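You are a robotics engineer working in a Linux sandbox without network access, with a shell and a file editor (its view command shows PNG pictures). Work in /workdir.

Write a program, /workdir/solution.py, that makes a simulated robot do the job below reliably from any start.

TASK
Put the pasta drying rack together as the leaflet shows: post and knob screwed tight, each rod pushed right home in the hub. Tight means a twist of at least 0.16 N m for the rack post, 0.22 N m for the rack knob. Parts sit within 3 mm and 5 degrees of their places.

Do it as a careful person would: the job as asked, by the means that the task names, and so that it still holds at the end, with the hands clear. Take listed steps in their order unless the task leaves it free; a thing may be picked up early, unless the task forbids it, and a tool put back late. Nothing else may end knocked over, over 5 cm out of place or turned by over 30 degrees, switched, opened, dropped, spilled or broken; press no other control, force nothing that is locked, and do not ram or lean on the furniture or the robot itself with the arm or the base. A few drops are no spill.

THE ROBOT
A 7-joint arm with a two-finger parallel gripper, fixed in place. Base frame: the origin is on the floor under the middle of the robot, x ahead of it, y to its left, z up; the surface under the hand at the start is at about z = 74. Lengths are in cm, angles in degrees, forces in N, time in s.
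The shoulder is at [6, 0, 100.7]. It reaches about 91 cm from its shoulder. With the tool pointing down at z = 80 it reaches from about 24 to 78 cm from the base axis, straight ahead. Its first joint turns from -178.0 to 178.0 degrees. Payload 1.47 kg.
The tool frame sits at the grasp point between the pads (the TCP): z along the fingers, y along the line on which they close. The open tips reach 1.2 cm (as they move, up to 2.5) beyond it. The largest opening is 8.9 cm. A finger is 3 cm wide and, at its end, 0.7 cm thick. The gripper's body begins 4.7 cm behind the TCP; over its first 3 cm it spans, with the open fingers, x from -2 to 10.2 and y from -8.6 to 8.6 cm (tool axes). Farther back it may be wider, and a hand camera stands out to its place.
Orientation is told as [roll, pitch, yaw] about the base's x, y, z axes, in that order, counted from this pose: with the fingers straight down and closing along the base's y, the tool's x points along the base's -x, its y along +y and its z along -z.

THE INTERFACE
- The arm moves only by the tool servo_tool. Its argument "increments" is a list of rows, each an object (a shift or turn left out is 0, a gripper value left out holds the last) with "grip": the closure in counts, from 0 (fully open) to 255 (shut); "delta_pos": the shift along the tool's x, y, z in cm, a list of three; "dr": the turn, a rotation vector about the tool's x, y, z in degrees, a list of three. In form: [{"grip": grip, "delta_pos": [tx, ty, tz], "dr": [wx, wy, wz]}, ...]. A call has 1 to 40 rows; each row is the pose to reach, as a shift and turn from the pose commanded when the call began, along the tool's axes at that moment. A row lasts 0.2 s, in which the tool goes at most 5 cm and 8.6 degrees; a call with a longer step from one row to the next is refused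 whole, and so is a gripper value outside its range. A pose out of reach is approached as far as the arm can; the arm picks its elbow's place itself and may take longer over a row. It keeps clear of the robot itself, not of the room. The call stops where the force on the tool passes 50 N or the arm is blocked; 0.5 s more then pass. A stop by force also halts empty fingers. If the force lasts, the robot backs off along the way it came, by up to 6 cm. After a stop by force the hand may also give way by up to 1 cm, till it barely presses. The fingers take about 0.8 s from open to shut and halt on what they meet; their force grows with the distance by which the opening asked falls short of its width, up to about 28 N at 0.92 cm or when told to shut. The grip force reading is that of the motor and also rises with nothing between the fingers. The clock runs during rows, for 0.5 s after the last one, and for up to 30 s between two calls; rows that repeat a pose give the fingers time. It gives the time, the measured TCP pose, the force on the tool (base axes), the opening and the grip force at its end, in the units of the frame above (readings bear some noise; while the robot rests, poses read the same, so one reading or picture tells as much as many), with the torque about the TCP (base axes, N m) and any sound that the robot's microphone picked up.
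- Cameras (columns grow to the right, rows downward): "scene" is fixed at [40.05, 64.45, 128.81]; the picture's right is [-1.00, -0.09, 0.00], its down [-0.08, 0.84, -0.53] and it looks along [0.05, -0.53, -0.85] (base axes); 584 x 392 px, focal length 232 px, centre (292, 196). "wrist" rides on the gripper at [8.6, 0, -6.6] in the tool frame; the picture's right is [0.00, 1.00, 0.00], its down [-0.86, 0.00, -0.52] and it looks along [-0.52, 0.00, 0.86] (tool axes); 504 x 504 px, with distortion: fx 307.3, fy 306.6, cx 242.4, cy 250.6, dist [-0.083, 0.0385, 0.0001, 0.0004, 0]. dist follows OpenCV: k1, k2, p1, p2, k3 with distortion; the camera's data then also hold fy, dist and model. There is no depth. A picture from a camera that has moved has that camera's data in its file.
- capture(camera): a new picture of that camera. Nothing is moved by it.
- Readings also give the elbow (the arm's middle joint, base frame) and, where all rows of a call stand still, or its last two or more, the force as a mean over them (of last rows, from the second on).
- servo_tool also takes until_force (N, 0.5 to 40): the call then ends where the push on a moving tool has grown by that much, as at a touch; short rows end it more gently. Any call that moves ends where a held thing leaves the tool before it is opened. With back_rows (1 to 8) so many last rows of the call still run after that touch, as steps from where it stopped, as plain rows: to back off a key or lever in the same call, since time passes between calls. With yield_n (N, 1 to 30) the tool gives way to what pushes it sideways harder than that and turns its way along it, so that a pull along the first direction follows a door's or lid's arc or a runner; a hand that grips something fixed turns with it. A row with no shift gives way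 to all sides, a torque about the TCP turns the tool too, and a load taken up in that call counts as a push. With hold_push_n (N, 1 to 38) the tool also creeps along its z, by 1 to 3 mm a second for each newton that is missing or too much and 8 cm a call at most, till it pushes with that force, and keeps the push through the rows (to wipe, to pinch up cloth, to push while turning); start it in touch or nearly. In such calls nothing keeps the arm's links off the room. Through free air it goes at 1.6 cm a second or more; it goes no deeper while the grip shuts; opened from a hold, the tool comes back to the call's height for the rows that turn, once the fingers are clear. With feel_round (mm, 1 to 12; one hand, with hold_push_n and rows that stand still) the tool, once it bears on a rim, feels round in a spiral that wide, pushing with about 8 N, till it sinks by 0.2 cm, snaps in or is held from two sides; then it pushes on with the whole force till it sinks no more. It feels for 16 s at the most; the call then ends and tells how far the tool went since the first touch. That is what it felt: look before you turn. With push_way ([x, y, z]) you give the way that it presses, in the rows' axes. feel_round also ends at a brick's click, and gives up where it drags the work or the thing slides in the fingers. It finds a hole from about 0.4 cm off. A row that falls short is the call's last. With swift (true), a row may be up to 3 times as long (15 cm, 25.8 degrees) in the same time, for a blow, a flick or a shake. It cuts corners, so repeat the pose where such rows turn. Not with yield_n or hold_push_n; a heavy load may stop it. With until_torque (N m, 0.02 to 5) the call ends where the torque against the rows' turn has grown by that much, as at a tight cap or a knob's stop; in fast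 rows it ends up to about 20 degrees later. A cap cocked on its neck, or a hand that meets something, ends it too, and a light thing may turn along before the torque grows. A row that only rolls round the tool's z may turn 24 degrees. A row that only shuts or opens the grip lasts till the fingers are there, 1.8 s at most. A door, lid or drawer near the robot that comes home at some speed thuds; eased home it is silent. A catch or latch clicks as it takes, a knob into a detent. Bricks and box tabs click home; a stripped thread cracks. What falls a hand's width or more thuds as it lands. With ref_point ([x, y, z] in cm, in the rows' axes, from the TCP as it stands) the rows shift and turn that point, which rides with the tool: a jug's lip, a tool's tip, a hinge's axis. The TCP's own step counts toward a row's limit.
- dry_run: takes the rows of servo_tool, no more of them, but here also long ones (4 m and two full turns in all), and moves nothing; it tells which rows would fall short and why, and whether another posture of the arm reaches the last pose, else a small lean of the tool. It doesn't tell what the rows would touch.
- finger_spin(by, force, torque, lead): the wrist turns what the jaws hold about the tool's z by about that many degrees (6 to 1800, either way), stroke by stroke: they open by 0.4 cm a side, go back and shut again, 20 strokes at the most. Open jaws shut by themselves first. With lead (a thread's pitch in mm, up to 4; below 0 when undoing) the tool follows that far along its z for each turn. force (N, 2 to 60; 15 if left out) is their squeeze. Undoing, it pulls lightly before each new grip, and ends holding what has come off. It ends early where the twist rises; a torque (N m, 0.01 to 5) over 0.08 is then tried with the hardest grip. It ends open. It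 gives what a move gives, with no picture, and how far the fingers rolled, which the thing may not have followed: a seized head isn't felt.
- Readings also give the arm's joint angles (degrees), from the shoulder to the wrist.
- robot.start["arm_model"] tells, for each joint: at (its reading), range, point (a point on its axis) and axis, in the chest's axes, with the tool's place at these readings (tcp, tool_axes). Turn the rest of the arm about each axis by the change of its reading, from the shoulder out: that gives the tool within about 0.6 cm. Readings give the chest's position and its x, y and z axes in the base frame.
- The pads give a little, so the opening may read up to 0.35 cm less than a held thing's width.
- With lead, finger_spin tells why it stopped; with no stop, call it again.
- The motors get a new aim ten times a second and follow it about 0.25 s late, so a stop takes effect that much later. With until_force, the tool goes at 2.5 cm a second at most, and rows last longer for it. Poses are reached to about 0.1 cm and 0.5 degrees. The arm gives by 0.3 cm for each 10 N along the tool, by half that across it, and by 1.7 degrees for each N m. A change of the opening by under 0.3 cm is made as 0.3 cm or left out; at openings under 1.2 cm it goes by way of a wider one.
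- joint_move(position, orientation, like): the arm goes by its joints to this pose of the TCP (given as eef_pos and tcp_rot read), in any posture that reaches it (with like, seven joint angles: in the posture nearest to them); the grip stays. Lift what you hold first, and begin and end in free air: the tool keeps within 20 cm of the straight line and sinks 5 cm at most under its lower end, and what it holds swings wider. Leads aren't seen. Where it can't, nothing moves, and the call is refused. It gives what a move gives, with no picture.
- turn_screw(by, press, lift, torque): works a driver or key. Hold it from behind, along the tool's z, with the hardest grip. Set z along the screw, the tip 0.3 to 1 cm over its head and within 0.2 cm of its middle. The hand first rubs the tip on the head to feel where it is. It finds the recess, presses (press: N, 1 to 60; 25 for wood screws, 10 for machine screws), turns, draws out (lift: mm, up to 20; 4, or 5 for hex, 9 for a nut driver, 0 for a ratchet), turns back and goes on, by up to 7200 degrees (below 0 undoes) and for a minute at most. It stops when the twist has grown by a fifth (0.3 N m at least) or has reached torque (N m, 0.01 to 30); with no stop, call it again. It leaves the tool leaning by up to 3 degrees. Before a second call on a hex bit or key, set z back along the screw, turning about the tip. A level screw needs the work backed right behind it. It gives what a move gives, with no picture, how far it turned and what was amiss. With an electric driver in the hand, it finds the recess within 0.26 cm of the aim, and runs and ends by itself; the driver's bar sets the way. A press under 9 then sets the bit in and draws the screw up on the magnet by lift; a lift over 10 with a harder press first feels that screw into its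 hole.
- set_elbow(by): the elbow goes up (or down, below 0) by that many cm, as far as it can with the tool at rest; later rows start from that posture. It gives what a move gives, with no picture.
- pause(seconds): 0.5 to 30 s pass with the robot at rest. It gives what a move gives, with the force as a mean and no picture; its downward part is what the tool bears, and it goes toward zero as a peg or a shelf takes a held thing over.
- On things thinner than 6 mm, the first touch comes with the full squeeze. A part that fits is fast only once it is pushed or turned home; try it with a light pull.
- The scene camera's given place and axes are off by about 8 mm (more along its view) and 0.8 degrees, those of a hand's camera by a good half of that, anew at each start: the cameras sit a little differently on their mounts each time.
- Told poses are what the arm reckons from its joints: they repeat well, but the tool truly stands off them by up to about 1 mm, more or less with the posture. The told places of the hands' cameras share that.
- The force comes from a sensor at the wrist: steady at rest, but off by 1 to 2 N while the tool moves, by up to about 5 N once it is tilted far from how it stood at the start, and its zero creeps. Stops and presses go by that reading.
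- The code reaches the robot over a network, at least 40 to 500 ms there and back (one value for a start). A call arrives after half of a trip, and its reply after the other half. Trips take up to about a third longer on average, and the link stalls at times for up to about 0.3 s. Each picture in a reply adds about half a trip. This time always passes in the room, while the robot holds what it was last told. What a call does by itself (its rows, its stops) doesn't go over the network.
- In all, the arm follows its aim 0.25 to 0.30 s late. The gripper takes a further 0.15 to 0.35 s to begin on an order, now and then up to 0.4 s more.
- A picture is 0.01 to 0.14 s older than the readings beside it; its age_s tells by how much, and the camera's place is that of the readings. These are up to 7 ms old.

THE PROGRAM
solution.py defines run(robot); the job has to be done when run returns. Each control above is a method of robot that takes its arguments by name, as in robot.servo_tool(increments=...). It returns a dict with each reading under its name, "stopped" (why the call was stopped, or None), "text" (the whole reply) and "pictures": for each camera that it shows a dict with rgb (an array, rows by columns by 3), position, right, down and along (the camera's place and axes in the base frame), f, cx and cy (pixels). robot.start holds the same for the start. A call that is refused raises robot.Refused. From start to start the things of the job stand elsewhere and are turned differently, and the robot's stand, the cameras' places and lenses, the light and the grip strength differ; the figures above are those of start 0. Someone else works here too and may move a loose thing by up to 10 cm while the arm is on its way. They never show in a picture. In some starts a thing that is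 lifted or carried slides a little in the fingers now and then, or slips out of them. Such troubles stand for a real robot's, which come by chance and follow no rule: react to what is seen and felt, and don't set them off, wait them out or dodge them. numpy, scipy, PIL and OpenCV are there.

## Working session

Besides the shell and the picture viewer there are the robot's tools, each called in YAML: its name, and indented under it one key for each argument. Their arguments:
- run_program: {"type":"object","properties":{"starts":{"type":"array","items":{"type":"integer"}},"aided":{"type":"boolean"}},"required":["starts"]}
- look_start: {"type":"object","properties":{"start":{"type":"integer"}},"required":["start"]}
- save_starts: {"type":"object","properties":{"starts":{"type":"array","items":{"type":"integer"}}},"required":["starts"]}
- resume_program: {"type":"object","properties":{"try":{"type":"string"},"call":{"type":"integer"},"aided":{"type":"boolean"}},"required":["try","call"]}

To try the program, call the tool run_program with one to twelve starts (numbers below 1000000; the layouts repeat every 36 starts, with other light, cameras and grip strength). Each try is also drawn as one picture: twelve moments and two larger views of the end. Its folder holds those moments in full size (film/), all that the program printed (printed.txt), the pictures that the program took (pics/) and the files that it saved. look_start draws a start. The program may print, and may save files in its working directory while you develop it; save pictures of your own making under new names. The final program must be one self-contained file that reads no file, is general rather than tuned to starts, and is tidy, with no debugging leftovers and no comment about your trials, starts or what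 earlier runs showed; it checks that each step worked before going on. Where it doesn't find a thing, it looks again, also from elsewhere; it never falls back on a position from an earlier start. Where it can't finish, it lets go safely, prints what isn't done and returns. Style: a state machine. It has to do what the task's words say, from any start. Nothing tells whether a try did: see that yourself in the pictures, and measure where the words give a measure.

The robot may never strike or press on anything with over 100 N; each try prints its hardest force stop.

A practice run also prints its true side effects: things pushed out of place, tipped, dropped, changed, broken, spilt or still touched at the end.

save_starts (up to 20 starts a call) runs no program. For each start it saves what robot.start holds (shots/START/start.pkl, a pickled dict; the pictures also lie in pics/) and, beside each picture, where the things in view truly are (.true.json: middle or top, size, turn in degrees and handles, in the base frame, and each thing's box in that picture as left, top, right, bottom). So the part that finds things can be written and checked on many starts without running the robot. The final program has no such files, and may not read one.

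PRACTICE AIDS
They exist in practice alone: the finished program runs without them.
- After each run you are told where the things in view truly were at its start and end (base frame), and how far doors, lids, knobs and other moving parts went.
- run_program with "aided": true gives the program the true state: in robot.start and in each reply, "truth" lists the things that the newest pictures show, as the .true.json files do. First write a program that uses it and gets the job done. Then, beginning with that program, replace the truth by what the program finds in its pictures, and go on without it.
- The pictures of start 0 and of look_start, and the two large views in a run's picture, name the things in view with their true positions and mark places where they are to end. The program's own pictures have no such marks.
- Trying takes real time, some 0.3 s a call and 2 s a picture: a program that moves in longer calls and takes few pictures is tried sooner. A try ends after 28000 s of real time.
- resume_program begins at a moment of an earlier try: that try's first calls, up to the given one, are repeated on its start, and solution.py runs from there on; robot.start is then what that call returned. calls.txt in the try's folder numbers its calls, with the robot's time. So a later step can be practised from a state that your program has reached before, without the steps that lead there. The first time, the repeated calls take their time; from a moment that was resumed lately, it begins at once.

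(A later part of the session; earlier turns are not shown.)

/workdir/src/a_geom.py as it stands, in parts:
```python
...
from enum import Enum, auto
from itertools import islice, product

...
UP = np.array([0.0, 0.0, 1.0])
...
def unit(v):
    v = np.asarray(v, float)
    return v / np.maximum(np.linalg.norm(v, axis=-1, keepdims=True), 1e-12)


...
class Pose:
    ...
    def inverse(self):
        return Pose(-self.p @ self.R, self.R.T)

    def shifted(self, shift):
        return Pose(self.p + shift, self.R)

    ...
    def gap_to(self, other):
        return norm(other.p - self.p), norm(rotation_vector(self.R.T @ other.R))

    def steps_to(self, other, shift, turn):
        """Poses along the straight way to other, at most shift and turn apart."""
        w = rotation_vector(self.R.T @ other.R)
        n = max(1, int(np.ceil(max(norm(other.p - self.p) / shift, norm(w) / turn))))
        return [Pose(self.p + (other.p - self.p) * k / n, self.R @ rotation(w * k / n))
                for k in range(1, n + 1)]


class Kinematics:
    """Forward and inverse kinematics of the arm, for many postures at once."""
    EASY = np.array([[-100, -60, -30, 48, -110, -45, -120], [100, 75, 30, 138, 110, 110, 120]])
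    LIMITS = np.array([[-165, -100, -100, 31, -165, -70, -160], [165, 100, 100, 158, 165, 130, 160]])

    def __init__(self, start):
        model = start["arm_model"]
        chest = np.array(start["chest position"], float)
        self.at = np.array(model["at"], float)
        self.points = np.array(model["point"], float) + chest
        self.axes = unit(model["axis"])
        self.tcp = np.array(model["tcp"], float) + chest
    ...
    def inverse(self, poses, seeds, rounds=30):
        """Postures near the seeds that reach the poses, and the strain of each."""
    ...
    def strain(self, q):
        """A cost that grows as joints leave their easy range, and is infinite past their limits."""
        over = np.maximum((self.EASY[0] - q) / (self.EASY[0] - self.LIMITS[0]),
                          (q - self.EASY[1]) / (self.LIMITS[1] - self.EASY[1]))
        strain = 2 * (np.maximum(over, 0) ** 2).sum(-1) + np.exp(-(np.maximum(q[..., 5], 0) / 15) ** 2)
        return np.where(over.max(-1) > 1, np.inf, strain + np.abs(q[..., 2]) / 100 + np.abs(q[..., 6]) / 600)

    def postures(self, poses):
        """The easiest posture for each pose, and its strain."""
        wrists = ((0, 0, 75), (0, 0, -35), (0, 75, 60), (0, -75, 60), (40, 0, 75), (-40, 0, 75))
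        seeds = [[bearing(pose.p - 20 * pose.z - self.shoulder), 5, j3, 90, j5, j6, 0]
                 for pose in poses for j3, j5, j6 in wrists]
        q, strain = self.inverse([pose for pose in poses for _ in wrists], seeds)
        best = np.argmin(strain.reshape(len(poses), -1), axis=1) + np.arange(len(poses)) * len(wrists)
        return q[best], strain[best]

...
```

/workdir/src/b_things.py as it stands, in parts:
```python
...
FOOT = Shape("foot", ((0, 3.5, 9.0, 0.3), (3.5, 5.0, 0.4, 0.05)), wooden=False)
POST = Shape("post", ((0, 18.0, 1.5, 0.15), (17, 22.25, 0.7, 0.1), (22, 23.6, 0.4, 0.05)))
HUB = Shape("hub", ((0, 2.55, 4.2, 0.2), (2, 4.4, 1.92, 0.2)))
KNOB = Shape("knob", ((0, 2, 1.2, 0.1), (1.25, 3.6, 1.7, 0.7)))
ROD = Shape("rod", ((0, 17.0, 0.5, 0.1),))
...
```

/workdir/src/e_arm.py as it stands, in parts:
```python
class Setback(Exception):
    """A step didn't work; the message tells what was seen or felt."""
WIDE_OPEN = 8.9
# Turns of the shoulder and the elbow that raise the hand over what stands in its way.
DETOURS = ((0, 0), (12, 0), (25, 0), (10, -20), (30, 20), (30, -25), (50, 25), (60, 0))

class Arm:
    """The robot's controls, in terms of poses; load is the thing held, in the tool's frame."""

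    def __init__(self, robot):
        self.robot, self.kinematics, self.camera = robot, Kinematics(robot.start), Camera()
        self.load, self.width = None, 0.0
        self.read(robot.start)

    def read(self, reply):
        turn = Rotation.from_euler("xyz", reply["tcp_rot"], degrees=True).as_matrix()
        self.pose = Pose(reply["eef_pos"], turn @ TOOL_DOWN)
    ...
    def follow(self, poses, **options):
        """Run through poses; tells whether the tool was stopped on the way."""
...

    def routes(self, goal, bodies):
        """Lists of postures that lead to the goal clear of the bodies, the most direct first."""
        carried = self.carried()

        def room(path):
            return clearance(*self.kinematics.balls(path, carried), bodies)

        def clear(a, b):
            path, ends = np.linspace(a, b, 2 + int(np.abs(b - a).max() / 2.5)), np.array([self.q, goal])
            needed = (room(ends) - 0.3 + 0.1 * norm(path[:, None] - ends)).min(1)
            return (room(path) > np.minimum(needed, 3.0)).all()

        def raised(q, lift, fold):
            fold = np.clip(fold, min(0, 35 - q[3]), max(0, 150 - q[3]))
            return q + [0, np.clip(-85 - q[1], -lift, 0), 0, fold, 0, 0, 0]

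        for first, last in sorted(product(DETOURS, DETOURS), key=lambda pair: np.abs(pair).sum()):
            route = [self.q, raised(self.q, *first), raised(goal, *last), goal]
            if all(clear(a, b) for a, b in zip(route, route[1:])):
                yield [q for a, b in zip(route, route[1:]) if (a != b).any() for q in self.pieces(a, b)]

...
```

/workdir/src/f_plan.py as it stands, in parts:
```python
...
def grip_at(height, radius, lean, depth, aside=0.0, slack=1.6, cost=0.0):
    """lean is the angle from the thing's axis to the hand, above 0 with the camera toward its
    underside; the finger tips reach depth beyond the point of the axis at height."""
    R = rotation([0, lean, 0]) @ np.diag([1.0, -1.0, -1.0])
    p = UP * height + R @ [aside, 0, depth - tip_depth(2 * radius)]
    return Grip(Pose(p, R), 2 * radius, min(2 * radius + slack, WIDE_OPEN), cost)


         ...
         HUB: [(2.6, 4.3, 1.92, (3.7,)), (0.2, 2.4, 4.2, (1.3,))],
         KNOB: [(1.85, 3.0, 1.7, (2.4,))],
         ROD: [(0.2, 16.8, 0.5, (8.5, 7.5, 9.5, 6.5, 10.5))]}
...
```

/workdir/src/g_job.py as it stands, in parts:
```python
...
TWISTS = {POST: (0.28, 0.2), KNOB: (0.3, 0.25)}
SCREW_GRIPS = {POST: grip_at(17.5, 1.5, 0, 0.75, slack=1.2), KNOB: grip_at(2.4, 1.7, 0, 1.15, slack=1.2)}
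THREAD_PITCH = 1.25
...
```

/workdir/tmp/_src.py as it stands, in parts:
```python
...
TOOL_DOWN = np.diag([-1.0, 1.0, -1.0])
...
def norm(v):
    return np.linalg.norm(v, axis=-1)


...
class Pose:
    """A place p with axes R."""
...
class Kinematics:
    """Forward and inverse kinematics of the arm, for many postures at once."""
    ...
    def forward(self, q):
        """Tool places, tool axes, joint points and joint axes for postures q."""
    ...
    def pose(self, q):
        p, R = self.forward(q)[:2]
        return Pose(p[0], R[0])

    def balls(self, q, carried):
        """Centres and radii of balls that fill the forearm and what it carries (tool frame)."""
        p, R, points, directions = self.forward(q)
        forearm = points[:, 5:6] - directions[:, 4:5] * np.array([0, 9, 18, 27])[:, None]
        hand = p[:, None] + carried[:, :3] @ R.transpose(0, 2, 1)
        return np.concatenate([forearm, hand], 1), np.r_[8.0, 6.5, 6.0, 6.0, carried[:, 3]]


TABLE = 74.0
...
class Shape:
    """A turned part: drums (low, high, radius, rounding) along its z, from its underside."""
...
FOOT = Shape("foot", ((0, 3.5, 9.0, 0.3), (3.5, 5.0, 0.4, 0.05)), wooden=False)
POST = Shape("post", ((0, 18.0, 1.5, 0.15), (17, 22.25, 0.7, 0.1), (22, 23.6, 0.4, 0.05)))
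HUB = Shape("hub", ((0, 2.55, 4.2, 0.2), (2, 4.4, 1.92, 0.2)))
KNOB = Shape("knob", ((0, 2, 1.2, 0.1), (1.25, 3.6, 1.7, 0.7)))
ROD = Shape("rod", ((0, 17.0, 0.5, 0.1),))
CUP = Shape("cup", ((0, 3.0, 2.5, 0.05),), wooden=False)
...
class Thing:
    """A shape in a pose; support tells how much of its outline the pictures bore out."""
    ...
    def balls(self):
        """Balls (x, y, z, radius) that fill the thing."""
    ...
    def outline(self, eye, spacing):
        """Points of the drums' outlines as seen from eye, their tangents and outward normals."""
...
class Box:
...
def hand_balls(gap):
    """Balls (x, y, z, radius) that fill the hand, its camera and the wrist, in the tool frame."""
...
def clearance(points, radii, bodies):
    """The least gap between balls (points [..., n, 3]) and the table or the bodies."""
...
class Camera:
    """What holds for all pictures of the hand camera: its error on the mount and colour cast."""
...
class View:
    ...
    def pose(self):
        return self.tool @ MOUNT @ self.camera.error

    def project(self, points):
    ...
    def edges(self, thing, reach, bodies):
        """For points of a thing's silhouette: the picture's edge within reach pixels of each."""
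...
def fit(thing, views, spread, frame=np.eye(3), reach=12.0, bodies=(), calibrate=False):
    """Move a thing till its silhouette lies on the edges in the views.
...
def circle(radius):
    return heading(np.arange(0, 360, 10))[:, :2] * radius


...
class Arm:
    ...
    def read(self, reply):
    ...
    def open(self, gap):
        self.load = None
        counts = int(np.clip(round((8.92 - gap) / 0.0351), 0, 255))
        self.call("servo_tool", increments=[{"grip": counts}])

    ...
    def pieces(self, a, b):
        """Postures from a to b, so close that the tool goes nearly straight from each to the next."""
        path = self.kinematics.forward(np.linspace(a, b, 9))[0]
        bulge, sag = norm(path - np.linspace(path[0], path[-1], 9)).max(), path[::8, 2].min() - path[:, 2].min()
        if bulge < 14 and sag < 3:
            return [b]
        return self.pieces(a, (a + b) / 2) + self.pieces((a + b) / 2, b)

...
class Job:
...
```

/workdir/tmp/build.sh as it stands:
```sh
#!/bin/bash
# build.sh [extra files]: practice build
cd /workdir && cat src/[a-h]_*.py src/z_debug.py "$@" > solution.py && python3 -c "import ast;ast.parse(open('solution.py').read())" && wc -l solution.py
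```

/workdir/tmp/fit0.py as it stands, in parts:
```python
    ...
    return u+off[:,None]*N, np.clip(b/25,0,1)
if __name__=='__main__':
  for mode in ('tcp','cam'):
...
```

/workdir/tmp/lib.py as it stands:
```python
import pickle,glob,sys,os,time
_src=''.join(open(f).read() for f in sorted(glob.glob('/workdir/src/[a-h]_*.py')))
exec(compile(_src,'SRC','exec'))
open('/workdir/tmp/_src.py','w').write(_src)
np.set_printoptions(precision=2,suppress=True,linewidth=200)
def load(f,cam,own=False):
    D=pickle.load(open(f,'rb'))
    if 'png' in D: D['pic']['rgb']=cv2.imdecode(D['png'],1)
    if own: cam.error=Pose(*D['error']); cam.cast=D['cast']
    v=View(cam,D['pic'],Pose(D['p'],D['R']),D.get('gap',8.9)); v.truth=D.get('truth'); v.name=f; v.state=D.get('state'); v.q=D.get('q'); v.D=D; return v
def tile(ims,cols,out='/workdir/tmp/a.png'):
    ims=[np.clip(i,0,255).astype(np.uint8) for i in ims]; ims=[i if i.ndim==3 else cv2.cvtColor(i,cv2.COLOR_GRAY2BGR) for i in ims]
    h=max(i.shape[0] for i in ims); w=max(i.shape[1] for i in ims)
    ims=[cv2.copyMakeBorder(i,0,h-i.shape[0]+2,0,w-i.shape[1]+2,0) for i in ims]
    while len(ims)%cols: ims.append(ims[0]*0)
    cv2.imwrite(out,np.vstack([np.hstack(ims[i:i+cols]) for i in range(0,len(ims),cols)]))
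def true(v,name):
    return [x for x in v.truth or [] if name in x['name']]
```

View /workdir/runs/017_start20/film.png

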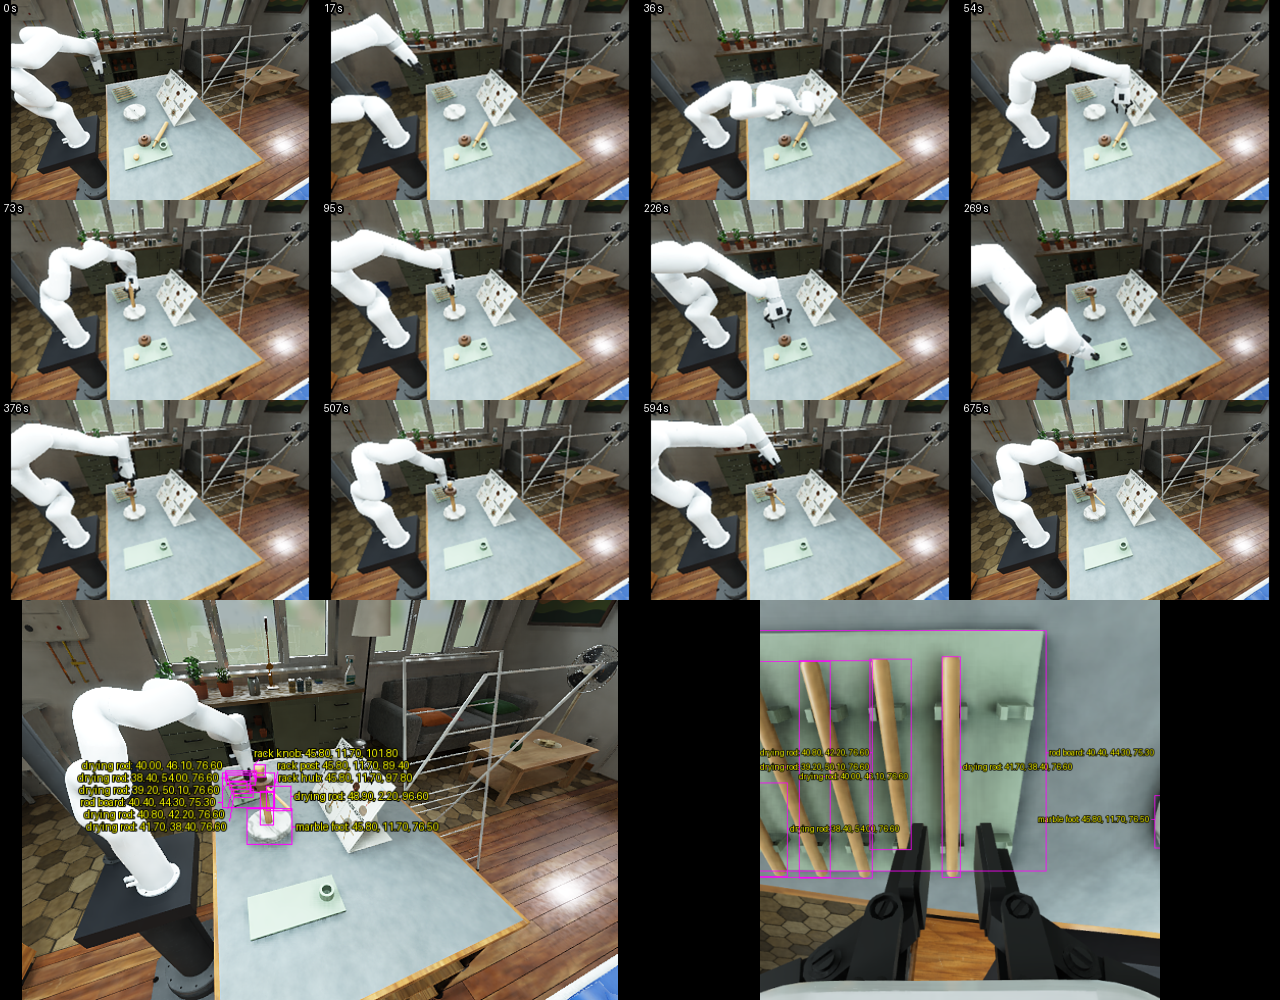

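```bash
cd /workdir; cat > tmp/x.py <<'EOF'
def run(robot):
    job=Job(robot); arm=job.arm; kin=arm.kinematics
    rng=np.random.default_rng(int(arm.pose.p[0]*100)); log=[]
    bodies=[job.scene.robot, Box(Pose(), (15, -70, TABLE), (110, 70, TABLE + 28))]
    def jm(q,**k):
        aim=kin.pose(q)
        try:
            arm.read(robot.joint_move(position=aim.p.tolist(),orientation=Rotation.from_matrix(aim.R@TOOL_DOWN).as_euler('xyz',degrees=True).tolist(),**k)); return ''
        except robot.Refused as e: return str(e)
    while len(log)<110:
        q=rng.uniform([-70,-75,-40,40,-70,20,-155],[70,30,40,155,70,120,155])
        if rng.random()<.5: q[2]=0
        if rng.random()<.5: q=arm.q+(q-arm.q)*.4
        path=np.linspace(arm.q,q,20)
        if clearance(*kin.balls(path,hand_balls(8.9)),bodies)[-1]<6 or clearance(*kin.balls(path,hand_balls(8.9)),bodies).min()<min(3,clearance(*kin.balls(path,hand_balls(8.9)),bodies)[0]-.1) and log or len(arm.pieces(arm.q,q))>1: continue
        if kin.pose(q).p[2]>145: continue
        q0=arm.q.copy(); r=jm(q,like=q.tolist()); r2=None
        if r: r2=jm(q,like=q.tolist())
        log.append((q0,q,arm.q.copy(),r,r2))
    _pk.dump(log,open('log.pkl','wb'))
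    print(sum(bool(l[3]) for l in log),'refused')
EOF
tmp/build.sh tmp/x.py
```

```text
1552 solution.py
```

run_program:
  starts: [20,1,3]

```text
start 20: the program ran to its end; ended at 237 s after 117 calls; force stops 0; side effects: none; picture: runs/018_start20/film.png
truly, at the start (base frame, cm): marble foot middle [45.8, 11.7, 76.5], turned -160.0 degrees; rack hub middle [47.0, -16.8, 76.9], turned -108.0 degrees; drying rod middle [38.4, 54.0, 76.6], turned 102.0 degrees; drying rod middle [39.2, 50.1, 76.6], turned 102.0 degrees; drying rod middle [40.0, 46.2, 76.6], turned 102.0 degrees; drying rod middle [40.8, 42.3, 76.6], turned 102.0 degrees; drying rod middle [41.6, 38.4, 76.6], turned 102.0 degrees; drying rod middle [42.4, 34.4, 76.6], turned 102.0 degrees; rack post middle [58.0, -16.3, 76.2], turned 46.0 degrees; rack knob middle [39.7, -26.5, 76.7], turned 146.0 degrees; rod board middle [40.4, 44.3, 75.3], turned -78.0 degrees
truly, at the end (base frame, cm): marble foot middle [45.8, 11.7, 76.5], turned -160.0 degrees; rack hub middle [47.0, -16.8, 76.9], turned -108.0 degrees; drying rod middle [38.4, 54.0, 76.6], turned 102.0 degrees; drying rod middle [39.2, 50.1, 76.6], turned 102.0 degrees; drying rod middle [40.0, 46.2, 76.6], turned 102.0 degrees; drying rod middle [40.8, 42.3, 76.6], turned 102.0 degrees; drying rod middle [41.6, 38.4, 76.6], turned 102.0 degrees; drying rod middle [42.4, 34.4, 76.6], turned 102.0 degrees; rack post middle [58.0, -16.3, 76.2], turned 46.0 degrees; rack knob middle [39.7, -26.5, 76.7], turned 146.0 degrees
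7 refused

start 1: the program ran to its end; ended at 254 s after 119 calls; force stops 0; side effects: none; picture: runs/018_start1/film.png
truly, at the start (base frame, cm): marble foot middle [44.7, 4.0, 76.5], turned -46.0 degrees; rack hub middle [48.3, -16.4, 77.1], turned 66.0 degrees; drying rod middle [51.3, 45.4, 76.6], turned 58.0 degrees; drying rod middle [49.2, 42.0, 76.6], turned 58.0 degrees; drying rod middle [47.0, 38.7, 76.6], turned 58.0 degrees; drying rod middle [44.9, 35.3, 76.6], turned 58.0 degrees; drying rod middle [42.8, 31.9, 76.6], turned 58.0 degrees; drying rod middle [40.6, 28.5, 76.6], turned 58.0 degrees; rack post middle [65.4, -8.6, 75.5], turned -46.0 degrees; rack knob middle [35.3, -18.9, 76.7], turned -29.0 degrees; hub board middle [48.0, -20.0, 75.9], turned -90.0 degrees
truly, at the end (base frame, cm): marble foot middle [44.7, 4.0, 76.5], turned -46.0 degrees; rack hub middle [48.3, -16.4, 77.1], turned 66.0 degrees; drying rod middle [51.3, 45.4, 76.6], turned 58.0 degrees; drying rod middle [49.2, 42.0, 76.6], turned 58.0 degrees; drying rod middle [47.0, 38.7, 76.6], turned 58.0 degrees; drying rod middle [44.9, 35.3, 76.6], turned 58.0 degrees; drying rod middle [42.8, 31.9, 76.6], turned 58.0 degrees; drying rod middle [40.6, 28.5, 76.6], turned 58.0 degrees; rack post middle [65.4, -8.6, 75.5], turned -46.0 degrees; rack knob middle [35.3, -18.9, 76.7], turned -29.0 degrees
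9 refused

start 3: the program ran to its end; ended at 244 s after 118 calls; force stops 0; side effects: none; picture: runs/018_start3/film.png
truly, at the start (base frame, cm): marble foot middle [72.9, 8.5, 76.5], turned 2.0 degrees; rack hub middle [56.1, -28.5, 77.1], turned -159.0 degrees; drying rod middle [60.8, 51.2, 76.6], turned 102.0 degrees; drying rod middle [61.6, 47.3, 76.6], turned 102.0 degrees; drying rod middle [62.5, 43.4, 76.6], turned 102.0 degrees; drying rod middle [63.3, 39.5, 76.6], turned 102.0 degrees; drying rod middle [64.1, 35.6, 76.6], turned 102.0 degrees; drying rod middle [65.0, 31.7, 76.6], turned 102.0 degrees; rack post middle [66.4, -12.9, 75.5], turned 110.0 degrees; rack knob middle [49.5, -19.1, 76.7], turned -147.0 degrees; rod board middle [62.9, 41.5, 75.3], turned -78.0 degrees
truly, at the end (base frame, cm): marble foot middle [72.9, 8.5, 76.5], turned 2.0 degrees; rack hub middle [56.1, -28.5, 77.1], turned -159.0 degrees; drying rod middle [63.3, 39.5, 76.6], turned 102.0 degrees; rack post middle [66.4, -12.9, 75.5], turned 110.0 degrees; rack knob middle [49.5, -19.1, 76.7], turned -147.0 degrees
8 refused
```

```bash
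cd /workdir; cat > tmp/k2.py <<'EOF'
exec(open('/workdir/tmp/lib.py').read())
np.set_printoptions(precision=0)
ok=[]
for s in (20,1,3):
    kin=Kinematics(pickle.load(open(f'shots/{s}/start.pkl','rb')))
    for q0,q,got,r,r2 in pickle.load(open(f'runs/018_start{s}/log.pkl','rb')):
        p,R,pts,d=kin.forward(q); w=pts[0,5]-kin.shoulder
        e=norm(kin.forward(got)[2][0,3]-pts[0,3])
        if r or e>4 or abs(got-q)[3:].max()>15: print('REF' if r else 'DIF',r2 and r2[:10],q0,q,got-q if not r else '','tcp',p[0],'wr %.0f'%norm(w[:2]),'dq',abs(q-q0).max().round())
        else: ok.append(np.r_[q,norm(w[:2]),e,p[0]])
ok=np.array(ok); print(len(ok)); np.set_printoptions(precision=1)
print(np.percentile(ok,[0,5,25,50,75,95,100],axis=0))
EOF
python3 tmp/k2.py
```

```text
DIF None [-12. -26.   0.  95. -17.  72. -27.] [ 34. -67. -40. 114. -59.  43.  86.] [  21.   19.    2.  -35.  180. -103. -182.] tcp [ 38. -32. 139.] wr 27 dq 113.0
DIF None [ 56. -48. -38.  79. 122. -60. -96.] [  27.  -37.  -29.  105.   95.  -22. -117.] [-16.   8.  -5. -13.  81.   8. 285.] tcp [ 45. -29. 144.] wr 23 dq 38.0
REF it found n [-20.  -2.  -4.  99.  18.  68.  18.] [  -2.  -73.    0.  106.  -11.   92. -139.]  tcp [ 16.  -5. 139.] wr 14 dq 157.0
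REF it found n [ 21. -10.   7.  86.  21.  76.  15.] [-50. -65.   0. 125.   2.  96. -68.]  tcp [ 19. -14. 122.] wr 2 dq 84.0
REF it found n [-13. -48.   0. 115.  32.  78.  10.] [-28. -52.   0. 129.  22.  64.  26.]  tcp [ 38.  -9. 125.] wr 12 dq 16.0
REF it found n [-28. -19.  -9. 110.  47.  53.  -9.] [-67. -51.  37. 137.  63.  33.  29.]  tcp [ 50. -15. 122.] wr 23 dq 46.0
REF it found n [12.  0. -1. 91. 20. 94. -6.] [-65. -47.  15. 106.  20. 107. 152.]  tcp [ 29.  -9. 126.] wr 12 dq 158.0
DIF None [-26. -20.   3. 112.   2.  84.  53.] [ 55. -75.   0. 136. -47. 105. 129.] [ -20.   29.    2.  -16.  188. -190. -183.] tcp [ 26.  -4. 122.] wr 1 dq 81.0
DIF None [ 36. -46.   2. 120. 141. -84. -54.] [  6. -41. -12. 134.  84. -21. -69.] [-19.   3.   9.  -7.  36.  11. -31.] tcp [ 45. -22. 130.] wr 20 dq 64.0
REF it found n [ -58.  -42.   -2.  142.  -34.   30. -121.] [-49. -53.  -1. 144. -24.  41. -84.]  tcp [ 27. -31. 120.] wr 14 dq 37.0
REF it found n [ -9. -20.  15.  92. -23.  59.  64.] [ 37. -67.   0.  92.  19. 117. -71.]  tcp [  3.   8. 137.] wr 18 dq 136.0
REF it found n [-74. -30.  38. 113.   2.  72. 102.] [-38. -45.  13.  93.  19.  77.  23.]  tcp [ 37.  -0. 145.] wr 9 dq 78.0
DIF None [ -2.  -3.  18.  82. -14.  44. -27.] [-27. -37.   0. 122.  22.  23. 142.] [-27.  -2.  16.  -3.  28.  10. -18.] tcp [ 47. -20. 138.] wr 20 dq 169.0
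REF it found n [-54. -39.  16. 119.  51.  33. 124.] [-32. -48.  11. 126.  41.  54.  49.]  tcp [ 45.  -2. 130.] wr 15 dq 74.0
REF it found n [ 21. -11.  13. 108. -29.  75.  -8.] [ -40.  -59.   20.   82.   40.  101. -141.]  tcp [ 25.  24. 142.] wr 22 dq 133.0
REF it found n [ 29. -26.  16.  88. -26.  90.  56.] [ 9. 25.  0. 56. 21. 44. -7.]  tcp [ 79.  16. 130.] wr 50 dq 62.0
REF it found n [ 29. -26.  16.  88. -26.  90.  56.] [ 26. -43.   9.  87.  11.  95.  -1.]  tcp [ 21.  21. 142.] wr 6 dq 57.0
REF it found n [  9. -50.   9. 118.  30. 108.  48.] [-21. -50.  19. 124.  38. 109.  27.]  tcp [ 26.  18. 116.] wr 16 dq 29.0
REF it found n [-1. -6. 14. 80. -5. 82. 93.] [ 15. -75.  31. 118.  16. 114.  64.]  tcp [  6.  19. 118.] wr 23 dq 69.0
REF it found n [-42. -28.   3. 114. -35.  56.  59.] [-27. -57. -16. 141.  37. 101.   4.]  tcp [ 27.   0. 115.] wr 14 dq 72.0
DIF None [   8.  -34.   -1.  114.  -45.   67. -102.] [ -7. -56.  11. 114. -39.  68. -60.] [ 25.   4.  -4.  -2. -18.  14.  11.] tcp [ 32.  -7. 143.] wr 8 dq 43.0
DIF None [ 13. -10.   5.  98.   9.  89.  36.] [ 20. -44.   0. 134. -45.  32.  97.] [ 27.  -2. -14.  -3. -20.  15.  12.] tcp [ 48.  10. 128.] wr 18 dq 61.0
REF it found n [  1. -25.  10. 127. -53.  77.  27.] [ -5. -64.  35. 112.  30. 100. 121.]  tcp [ 16.  29. 120.] wr 24 dq 94.0
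REF it found n [-22. -38. -11.  89.  -3. 119.  40.] [-30. -61.   0. 145. -55. 108.  31.]  tcp [  5. -24. 116.] wr 10 dq 56.0
REF it found n [-43.   1.  16.  78.  50.  45. 118.] [-68. -48.   0. 123. -33. 116. 110.]  tcp [ -1. -19. 119.] wr 13 dq 82.0
REF it found n [ -54.  -29.  -19.   86.  -18.   72. -103.] [-52. -44. -12. 105. -19.  72. -69.]  tcp [ 12. -34. 137.] wr 12 dq 34.0
REF it found n [ -9. -55.  -0. 113. -24.  96. -33.] [-47. -72.   0. 151.   1.  68.  39.]  tcp [ 24. -18. 112.] wr 6 dq 72.0
REF it found n [ 30. -18.  -4. 120.  46.  64.  -5.] [  13.  -34.   27.   75.   53.  110. -112.]  tcp [  2.  36. 140.] wr 16 dq 106.0
DIF None [ -44.  -12.    1.   88.  -55.   49. -102.] [-54. -63.   0.  98.  63. 108.  67.] [ 118.   44.    7.  -43.   80. -203. -116.] tcp [ 24.  14. 144.] wr 10 dq 169.0
REF it found n [ 64. -19.   7.  55. 143. -94. -49.] [ 61.  -0.   4.  92.  83. -16. -31.]  tcp [ 44.  50. 138.] wr 40 dq 79.0
REF it found n [ 64. -19.   7.  55. 143. -94. -49.] [ 32.  -6.  20.  90. 101.  -9.  28.]  tcp [ 49.  41. 142.] wr 35 dq 86.0
REF it found n [ 64. -19.   7.  55. 143. -94. -49.] [ 30.  -1.   4.  80. 100. -31. -77.]  tcp [ 61.  15. 144.] wr 37 dq 63.0
298
[[ -75.7  -67.6  -36.8   40.9  -63.5  -25.2 -150.2    2.1    0.     6.2  -55.9  110.4]
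 [ -42.8  -44.1  -20.    59.1  -51.5   33.5 -109.    12.1    0.    26.8  -38.1  113.1]
 [ -18.4  -30.6   -3.5   83.7  -23.6   58.3  -41.5   20.7    0.1   39.2  -15.4  119.5]
 [   0.8  -17.9    0.    96.5   -1.4   72.2   -4.1   28.6    0.1   47.4   -0.1  128.8]
 [  16.6   -5.2    6.4  110.4   21.8   86.6   45.6   35.4    0.3   54.8   16.2  136.7]
 [  41.9   15.7   17.2  126.6   52.2  108.2   94.4   42.8    0.5   63.7   33.1  143.1]
 [  66.    29.9   38.9  147.7  122.9  119.9  152.3   53.7    1.2   76.8   53.8  144.7]]
```

```bash
cd /workdir; cat > tmp/ov.py <<'EOF'
# ov.py run cols size view[:shape] ... : overlay of recorded fits on views, cropped round the thing
exec(open('/workdir/tmp/lib.py').read())
SH={s.name:s for s in (FOOT,POST,HUB,KNOB,ROD,CUP)}
def draw(v,t,size,whole=False,dots=True):
    P=v.project(t.outline(v.pose.p,.15)[0]); c=(P.min(0)+P.max(0))/2; h=min(252,(P.max(0)-P.min(0)).max()/2*1.25+8)
    if whole: c=np.array([252,252.]); h=252
    k=size/2/h; M=np.array([[k,0,size/2-k*c[0]],[0,k,size/2-k*c[1]]])
    im=cv2.warpAffine(v.rgb[...,::-1].copy(),M,(size,size),flags=cv2.INTER_CUBIC)
    if dots:
        for p in P*k+M[:,2]: cv2.circle(im,(int(round(p[0])),int(round(p[1]))),1 if size>450 else 0,(0,255,0),-1)
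    return im
if __name__=='__main__':
    run=sys.argv[1]; cols=int(sys.argv[2]); size=int(sys.argv[3]); F=pickle.load(open(f'runs/{run}/fits.pkl','rb')); ims=[]
    for a in sys.argv[4:]:
        n,*r=a.split(':'); v=load(f'runs/{run}/v{int(n):03d}.pkl',Camera(),True)
        fs=[f for f in F if int(n) in f[2] and (f[4][0]==r[0] if r and r[0] else f[4][0]!='foot')]
        if not fs: ims.append(cv2.resize(v.rgb[...,::-1],(size,size))); continue
        f=fs[-1]; im=draw(v,Thing(SH[f[4][0]],Pose(*f[4][1:])),size,'w' in r[1:],'n' not in r[1:]); cv2.putText(im,f'{n} {f[1]} {f[5]:.2f}',(4,14),0,.5,(255,255,255)); ims.append(im)
    tile(ims,cols)
EOF
python3 tmp/ov.py 017_start20 3 400 29 30 32 26 27 22
```

```text
(no output)
```

View /workdir/tmp/a.png

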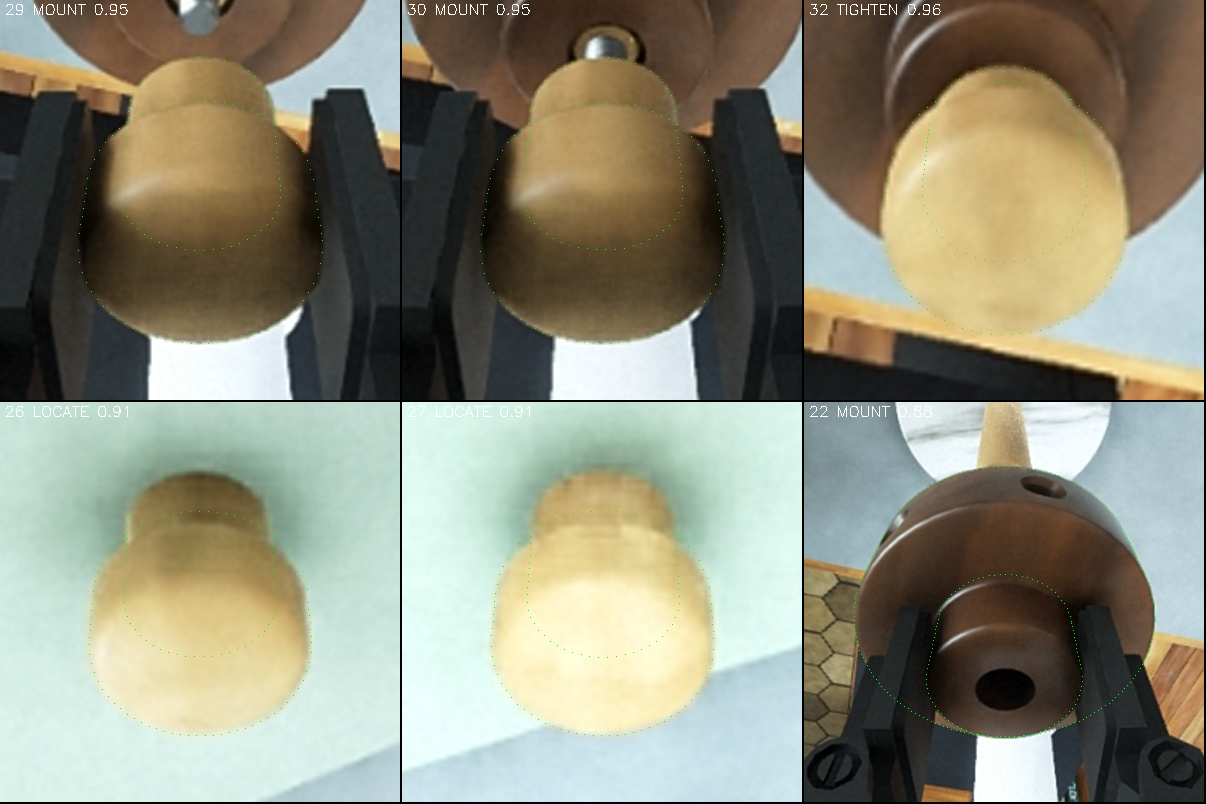

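```bash
cd /workdir; cat > tmp/sh1.py <<'EOF'
exec(open('/workdir/tmp/lib.py').read())
from scipy.optimize import minimize
run='017_start20'; F=pickle.load(open(f'runs/{run}/fits.pkl','rb'))
V=lambda n: load(f'runs/{run}/v{n:03d}.pkl',Camera(),True)
def group(ns,z,name):
    vs=[V(n) for n in ns]; f=[f for f in F if ns[-1] in f[2] and f[4][0]==name][-1]
    return vs,np.array([f[4][1][0],f[4][1][1],z])
def held(n,name,h):
    v=V(n); t=true(v,name)[0]; return [v],np.array(t['centre'])+[.1,-.03,-h/2]
G=[group([25,26,27,28],74.9,'knob'),group([33,34,35,36],99.97,'knob'),group([31,32],100.75,'knob')]
G.append(([V(29)],V(29).tool([0,0,3.69])))
def cost(x,show=False):
    sh=Shape('knob',((0,2,x[0],abs(x[1])),(x[2],x[3],x[4],x[5])))
    tot=[]
    for vs,p in G:
        t=fit(Thing(sh,Pose(p)),vs,[.3,.3,.03,.01,.01,.01],reach=3)
        for v in vs:
            e=v.edges(t,3,[])
            if e is None: continue
            r=e.offset[e.weight>.3]; tot.append(np.log1p(((r)/.4)**2).mean())
            if show: print(v.name[-8:],t.pose.p,'%.2f mean %.2f sd %.2f'%(t.support,np.median(r),np.median(abs(r))))
    return np.mean(tot)
x=np.array([1.2,.1,1.25,3.6,1.7,.7]); print(cost(x,True))
r=minimize(cost,x,method='Nelder-Mead',options=dict(maxfev=260,initial_simplex=np.vstack([x,x+np.eye(6)*.06]))); print(r.x,r.fun); cost(r.x,True)
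EOF
time python3 tmp/sh1.py
```

```text
Traceback (most recent call last):
  File "/workdir/tmp/sh1.py", line 10, in <module>
    G=[group([25,26,27,28],74.9,'knob'),group([33,34,35,36],99.97,'knob'),group([31,32],100.75,'knob')]
                                        ~~~~~^^^^^^^^^^^^^^^^^^^^^^^^^^^^
  File "/workdir/tmp/sh1.py", line 6, in group
    vs=[V(n) for n in ns]; f=[f for f in F if ns[-1] in f[2] and f[4][0]==name][-1]
                             ~~~~~~~~~~~~~~~~~~~~~~~~~~~~~~~~~~~~~~~~~~~~~~~~~~^^^^
IndexError: list index out of range

real	0m0.576s
user	0m0.660s
sys	0m0.047s
```

```bash
cd /workdir; sed -i 's/if ns\[-1\] in f\[2\] and/if set(ns)\&set(f[2]) and/' tmp/sh1.py; time python3 tmp/sh1.py
```

```text
v025.pkl [ 39.74 -26.63  74.89] 0.91 mean -0.28 sd 0.68
v026.pkl [ 39.74 -26.63  74.89] 0.91 mean -0.54 sd 0.58
v027.pkl [ 39.74 -26.63  74.89] 0.91 mean -0.20 sd 0.24
v028.pkl [ 39.74 -26.63  74.89] 0.91 mean -0.11 sd 0.13
v033.pkl [45.9  11.69 99.97] 0.90 mean -0.14 sd 0.24
v034.pkl [45.9  11.69 99.97] 0.90 mean -0.51 sd 0.52
v035.pkl [45.9  11.69 99.97] 0.90 mean -0.29 sd 0.47
v036.pkl [45.9  11.69 99.97] 0.90 mean -0.45 sd 0.57
v031.pkl [ 45.91  11.67 100.75] 0.96 mean -0.03 sd 0.13
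v032.pkl [ 45.91  11.67 100.75] 0.96 mean -0.09 sd 0.17
v029.pkl [ 45.92  11.62 104.16] 0.83 mean -0.54 sd 0.59
0.9218303776416493
[1.21 0.14 1.46 3.52 1.71 0.67] 0.5137223786166857
v025.pkl [ 39.74 -26.63  74.9 ] 0.96 mean 0.01 sd 0.47
v026.pkl [ 39.74 -26.63  74.9 ] 0.96 mean -0.13 sd 0.30
v027.pkl [ 39.74 -26.63  74.9 ] 0.96 mean -0.04 sd 0.08
v028.pkl [ 39.74 -26.63  74.9 ] 0.96 mean 0.02 sd 0.21
v033.pkl [45.9  11.69 99.98] 0.98 mean 0.01 sd 0.19
v034.pkl [45.9  11.69 99.98] 0.98 mean -0.10 sd 0.27
v035.pkl [45.9  11.69 99.98] 0.98 mean -0.05 sd 0.17
v036.pkl [45.9  11.69 99.98] 0.98 mean -0.10 sd 0.25
v031.pkl [ 45.9   11.67 100.75] 0.96 mean 0.15 sd 0.23
v032.pkl [ 45.9   11.67 100.75] 0.96 mean -0.01 sd 0.13
v029.pkl [ 45.91  11.62 104.18] 0.94 mean -0.01 sd 0.18
real	0m13.337s
user	0m13.453s
sys	0m0.068s
```

```bash
cd /workdir; cat > tmp/sh2.py <<'EOF'
exec(open('/workdir/tmp/lib.py').read())
from scipy.optimize import minimize
def V(n,run): return load(f'runs/{run}/v{n:03d}.pkl',Camera(),True)
def group(run,ns,z,name):
    F=pickle.load(open(f'runs/{run}/fits.pkl','rb'))
    vs=[V(n,run) for n in ns]; f=[f for f in F if set(ns)&set(f[2]) and f[4][0]==name][-1]
    return vs,Pose([f[4][1][0],f[4][1][1],z or f[4][1][2]],np.eye(3) if z else f[4][2]),[.3,.3,.03,.01,.01,.01] if z else [.3,.3,.3,2,2,2]
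def opt(G,mk,x):
  def cost(x,show=False):
    tot=[]
    for vs,p,sp in G:
        t=fit(Thing(mk(x),p),vs,sp,reach=3)
        for v in vs:
            e=v.edges(t,3,[])
            if e is None: continue
            r=e.offset[e.weight>.3]; tot.append(np.log1p(((r)/.4)**2).mean())
            if show: print(v.name[-8:],t.pose.p,'%.2f mean %.2f sd %.2f'%(t.support,np.median(r),np.median(abs(r))))
    return np.mean(tot)
  x=np.array(x); print(cost(x))
  r=minimize(cost,x,method='Nelder-Mead',options=dict(maxfev=260,initial_simplex=np.vstack([x,x+np.eye(len(x))*.06]))); print(r.x,r.fun); cost(r.x,True)
a,b='017_start20','017_start1'
opt([group(a,[19,20,21],0,'hub'),group(a,[24],95.57,'hub'),group(a,[22],0,'hub'),group(b,[19,20,21],74.9,'hub'),group(b,[29,30,31],74.9,'hub'),group(a,[34,35,36],95.57,'hub')],
  lambda x:Shape('hub',((0,x[0],x[1],abs(x[2])),(2,x[3],x[4],abs(x[5])))),[2.55,4.2,.2,4.4,1.92,.2])
opt([group(a,[11,12,13],0,'post'),group(b,[11,12,13],0,'post'),group(a,[14],0,'post'),group(a,[18],77.57,'post'),group(b,[18],77.57,'post'),group(a,[16,17],78.1,'post'),group(b,[16,17],78.1,'post')],
  lambda x:Shape('post',((0,x[0],x[1],abs(x[2])),(17,x[3],x[4],.1),(22,x[5],x[6],.05))),[18,1.5,.15,22.25,.7,23.6,.4])
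EOF
time python3 tmp/sh2.py
```

```text
1.068190426587864
[2.6  4.18 0.16 4.46 1.97 0.23] 0.9038396083378061
v019.pkl [ 47.05 -17.27  74.74] 0.87 mean 0.09 sd 0.25
v020.pkl [ 47.05 -17.27  74.74] 0.87 mean 0.15 sd 0.29
v021.pkl [ 47.05 -17.27  74.74] 0.87 mean 0.01 sd 0.08
v024.pkl [45.81 11.64 95.57] 0.87 mean 0.08 sd 0.18
v022.pkl [ 45.92  11.67 104.  ] 0.91 mean 0.02 sd 0.15
v019.pkl [ 48.32 -16.44  74.88] 0.87 mean -0.07 sd 0.57
v020.pkl [ 48.32 -16.44  74.88] 0.87 mean -0.07 sd 0.29
v021.pkl [ 48.32 -16.44  74.88] 0.87 mean -0.27 sd 0.41
v029.pkl [ 44.86 -20.48  74.88] 0.84 mean -0.18 sd 0.35
v030.pkl [ 44.86 -20.48  74.88] 0.84 mean -0.09 sd 0.25
v031.pkl [ 44.86 -20.48  74.88] 0.84 mean -0.46 sd 0.84
v034.pkl [45.89 11.62 95.6 ] 0.85 mean -0.13 sd 0.49
v035.pkl [45.89 11.62 95.6 ] 0.85 mean -0.14 sd 0.61
v036.pkl [45.89 11.62 95.6 ] 0.85 mean -0.18 sd 0.45
0.7634309996407083
[18.03  1.49  0.1  22.27  0.69 23.66  0.37] 0.6180958801289845
v011.pkl [66.34 -8.   75.53] 0.94 mean 0.05 sd 0.32
v012.pkl [66.34 -8.   75.53] 0.94 mean 0.04 sd 0.33
v013.pkl [66.34 -8.   75.53] 0.94 mean 0.16 sd 0.32
v011.pkl [57.17 -0.15 75.48] 0.87 mean 0.07 sd 0.13
v012.pkl [57.17 -0.15 75.48] 0.87 mean -0.14 sd 0.15
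v013.pkl [57.17 -0.15 75.48] 0.87 mean 0.13 sd 0.40
v014.pkl [45.91 11.6  81.97] 0.97 mean -0.02 sd 0.11
v018.pkl [45.87 11.65 77.58] 0.95 mean -0.02 sd 0.12
v018.pkl [44.7   4.01 77.56] 0.84 mean 0.02 sd 0.49
v016.pkl [45.9  11.63 78.09] 0.96 mean 0.13 sd 0.26
v017.pkl [45.9  11.63 78.09] 0.96 mean -0.07 sd 0.18
v016.pkl [44.81  4.04 78.09] 0.92 mean -0.16 sd 0.43
v017.pkl [44.81  4.04 78.09] 0.92 mean -0.16 sd 0.32
real	0m48.975s
user	0m49.037s
sys	0m0.088s
```

```bash
cd /workdir; cat > tmp/ed.py <<'EOF'
def sub(f,a,b):
    f='/workdir/src/'+f; s=open(f).read(); assert s.count(a)==1,(f,a,s.count(a)); open(f,'w').write(s.replace(a,b))
def between(f,a,b,new):
    """replace from marker a up to (not including) marker b (None = end of file)"""
    f='/workdir/src/'+f; s=open(f).read(); assert s.count(a)==1,(f,a,s.count(a)); i=s.index(a); j=s.index(b,i+1) if b else len(s); open(f,'w').write(s[:i]+new+s[j:])
EOF
python3 - <<'EOF'
exec(open('/workdir/tmp/ed.py').read())
between('e_arm.py','    def routes(self',None,'''    def detours(self, q):
        """Postures that hold the tool higher than q does, with the length of the way to each."""
        pose = self.kinematics.pose(q)
        out = (pose.p - self.kinematics.shoulder) * [1, 1, 0]
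        inward = unit(out) * np.clip(45 - norm(out), -15, 8)
        shifts = [UP * lift + inward * share for lift in (5, 12, 22, 34) for share in (0, 1)]
        postures, strain = self.kinematics.inverse([pose.shifted(shift) for shift in shifts], [q] * len(shifts))
        return [(0, q)] + [(norm(shift), other) for shift, other, cost in zip(shifts, postures, strain)
                           if np.isfinite(cost) and np.abs(other - q).max() < 90]

    def waypoint(self, goal, bodies):
        """The next posture on the shortest route to the goal that is clear of the bodies."""
        carried, ends = self.carried(), np.array([self.q, goal])
        room_at_ends = clearance(*self.kinematics.balls(ends, carried), bodies)

        def clear(a, b):
            path = np.linspace(a, b, 2 + int(np.abs(b - a).max() / 2))
            needed = (room_at_ends - 0.3 + 0.1 * norm(path[:, None] - ends)).min(1)
            return (clearance(*self.kinematics.balls(path, carried), bodies) > np.minimum(needed, 3.0)).all()

        def direct(q):
            path = self.kinematics.forward(np.linspace(self.q, q, 9))[0]
            bulge = norm(path - np.linspace(path[0], path[-1], 9)).max()
            return bulge < 14 and path[:, 2].min() > min(path[0, 2], path[-1, 2]) - 3

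        q = goal
        if not clear(self.q, goal):
            firsts = [(length, q) for length, q in self.detours(self.q) if clear(self.q, q)]
            lasts = [(length, q) for length, q in self.detours(goal) if clear(q, goal)]
            pairs = sorted(product(firsts, lasts), key=lambda pair: pair[0][0] + pair[1][0])
            q = next((a if length else b for (length, a), (_, b) in pairs if clear(a, b)), None)
            if q is None:
                raise Setback("no clear way is found for the arm")
        while not direct(q):
            q = (self.q + q) / 2
        return q

    def swing_to(self, pose, q):
        """Go to a pose along the way that a steady turn of the joints to posture q gives."""
        if q[1] > -35 and q[5] > 5:
            angles = Rotation.from_matrix(pose.R @ TOOL_DOWN).as_euler("xyz", degrees=True)
            try:
                reply = self.robot.joint_move(position=pose.p.tolist(), orientation=angles.tolist(), like=q.tolist())
                return self.read(reply)["stopped"]
            except self.robot.Refused:
                pass
        n = 2 + int(np.abs(q - self.q).sum() / 12)
        corners = [self.pose, *map(self.kinematics.pose, np.linspace(self.q, q, n)[1:-1]), pose]
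        return self.follow([step for a, b in zip(corners, corners[1:]) for step in a.steps_to(b, 3.5, 7.0)])

    def travel(self, pose, posture, bodies):
        """Go to a pose in free air, round the bodies."""
        for _ in range(12):
            q = self.waypoint(posture, bodies)
            if self.swing_to(pose if q is posture else self.kinematics.pose(q), q):
                raise Setback("the arm was stopped on its way")
            shift, turn = self.pose.gap_to(pose)
            if shift < 0.6 and turn < 2:
                return
        raise Setback("the arm doesn't get where it should")
''')
between('e_arm.py','# Turns of the shoulder','\n\nclass Arm','')
sub('a_geom.py','from itertools import islice, product','from itertools import product')
sub('a_geom.py','EASY = np.array([[-100, -60, -30, 48, -110, -45, -120]','EASY = np.array([[-100, -35, -30, 48, -110, 20, -120]')
sub('a_geom.py','LIMITS = np.array([[-165, -100, -100, 31, -165, -70, -160]','LIMITS = np.array([[-165, -90, -100, 31, -165, -10, -160]')
sub('a_geom.py',"strain = 2 * (np.maximum(over, 0) ** 2).sum(-1) + np.exp(-(np.maximum(q[..., 5], 0) / 15) ** 2)","strain = 2 * (np.maximum(over, 0) ** 2).sum(-1)")
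sub('a_geom.py',"((0, 0, 75), (0, 0, -35), (0, 75, 60)","((0, 0, 75), (0, 75, 60)")
sub('b_things.py','((0, 18.0, 1.5, 0.15), (17, 22.25, 0.7, 0.1), (22, 23.6, 0.4, 0.05))','((0, 18.0, 1.5, 0.12), (17, 22.25, 0.7, 0.1), (22, 23.6, 0.38, 0.05))')
sub('b_things.py','((0, 2.55, 4.2, 0.2), (2, 4.4, 1.92, 0.2))','((0, 2.6, 4.19, 0.16), (2, 4.42, 1.95, 0.22))')
sub('b_things.py','((0, 2, 1.2, 0.1), (1.25, 3.6, 1.7, 0.7))','((0, 2, 1.2, 0.14), (1.46, 3.53, 1.7, 0.67))')
sub('f_plan.py','KNOB: [(1.85, 3.0, 1.7, (2.4,))]','KNOB: [(1.95, 3.05, 1.7, (2.5,))]')
sub('g_job.py','KNOB: grip_at(2.4, 1.7','KNOB: grip_at(2.5, 1.7')
EOF
sed -n 1,10p src/e_arm.py; cat tmp/p1.py; cat tmp/tab.py | head -20
```

```text
class Setback(Exception):
    """A step didn't work; the message tells what was seen or felt."""


WIDE_OPEN = 8.9


class Arm:
exec(open('/workdir/tmp/lib.py').read())
st=pickle.load(open('shots/5/start.pkl','rb')); kin=Kinematics(st)
for s in (3,5,6,7,8,9,14,16,18,21,23,30):
    f=f'tmp/scene{s}.pkl'
    cam=Camera(); vs=[load(f'runs/014_start{s}/s{i}.pkl',cam) for i in range(4)]
    sc=Scene(kin.shoulder); sc.read_surroundings(vs); sc.read_parts(vs)
    tr={t['name'].split()[-1]:t for v in vs for t in v.truth}
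    pl=Planner(kin,sc); print('==',s,sc.foot.pose.p)
    for shape in (POST,HUB,KNOB):
        t=[x for x in sc.loose if x.shape is shape][0]; sc.loose.remove(t)
        z=t.pose.z
        if shape is not POST and tr[shape.name]['tilt'] in(0,180): z=UP*(1 if tr[shape.name]['tilt']==0 else -1)
        if shape is POST and abs(z[2])<.04: z=z*[1,1,0]
        t=Thing.around(shape,np.r_[t.middle[:2],tr[shape.name]['centre'][2]],z); sc.loose.append(t)
        t0=time.time(); m=pl.move(t,MOUNTING_LEANS[shape],[(sc.home(shape),0)],lambda th:UP*8); how='direct'
        if m is None:
            how='aside'; r=pl.rests(t,False); m=pl.move(t,ANY_LEAN,r,lambda th:UP*5); how+=str(len(r))
        if m is None: print(shape.name,'NONE %.1f'%(time.time()-t0))
        else:
            g,a,b=m; print(shape.name,how,'%.1fs'%(time.time()-t0),'grip',g.pose.p,'lean %.0f'%np.degrees(np.arctan2(-g.pose.z[0],-g.pose.z[2])),'open %.1f'%g.opening,'cost %.1f %.1f %.1f'%(g.cost,a.cost,b.cost),a.posture.round().astype(int),b.posture.round().astype(int),b.thing.middle.round() if how!='direct' else '')
        sc.loose.remove(t); sc.stack.append(shape)
import pickle,json,glob,numpy as np,os
for s in range(36):
    if not os.path.exists(f'shots/{s}'): continue
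    st=pickle.load(open(f'shots/{s}/start.pkl','rb'))
    th={}
    for c in ('scene','wrist'):
        for t in json.load(open(f'shots/{s}/pics/000_{c}.true.json'))['things']:
            th[(t['name'],tuple(t['centre']))]=t
    print('==',s,st['eef_pos'],st['tcp_rot'],st['joint angles'],'chest',st['chest position'],'cam',st['pictures']['scene']['position'],st['pictures']['scene']['f'],st['pictures']['scene']['rgb'].shape,st['pictures']['wrist']['f'],st['pictures']['wrist']['rgb'].shape)
    nr=0
    for k,t in sorted(th.items()):
        if t['name']=='drying rod':
            nr+=1
            if nr>1: continue
        print('   ',t['name'],t['centre'],t['size'],t['yaw'],t['tilt'],t['foot_top_z'],{a:b for a,b in t.items() if a not in('name','centre','size','yaw','tilt','foot_top_z','box')})
    print('    rods',nr)
```

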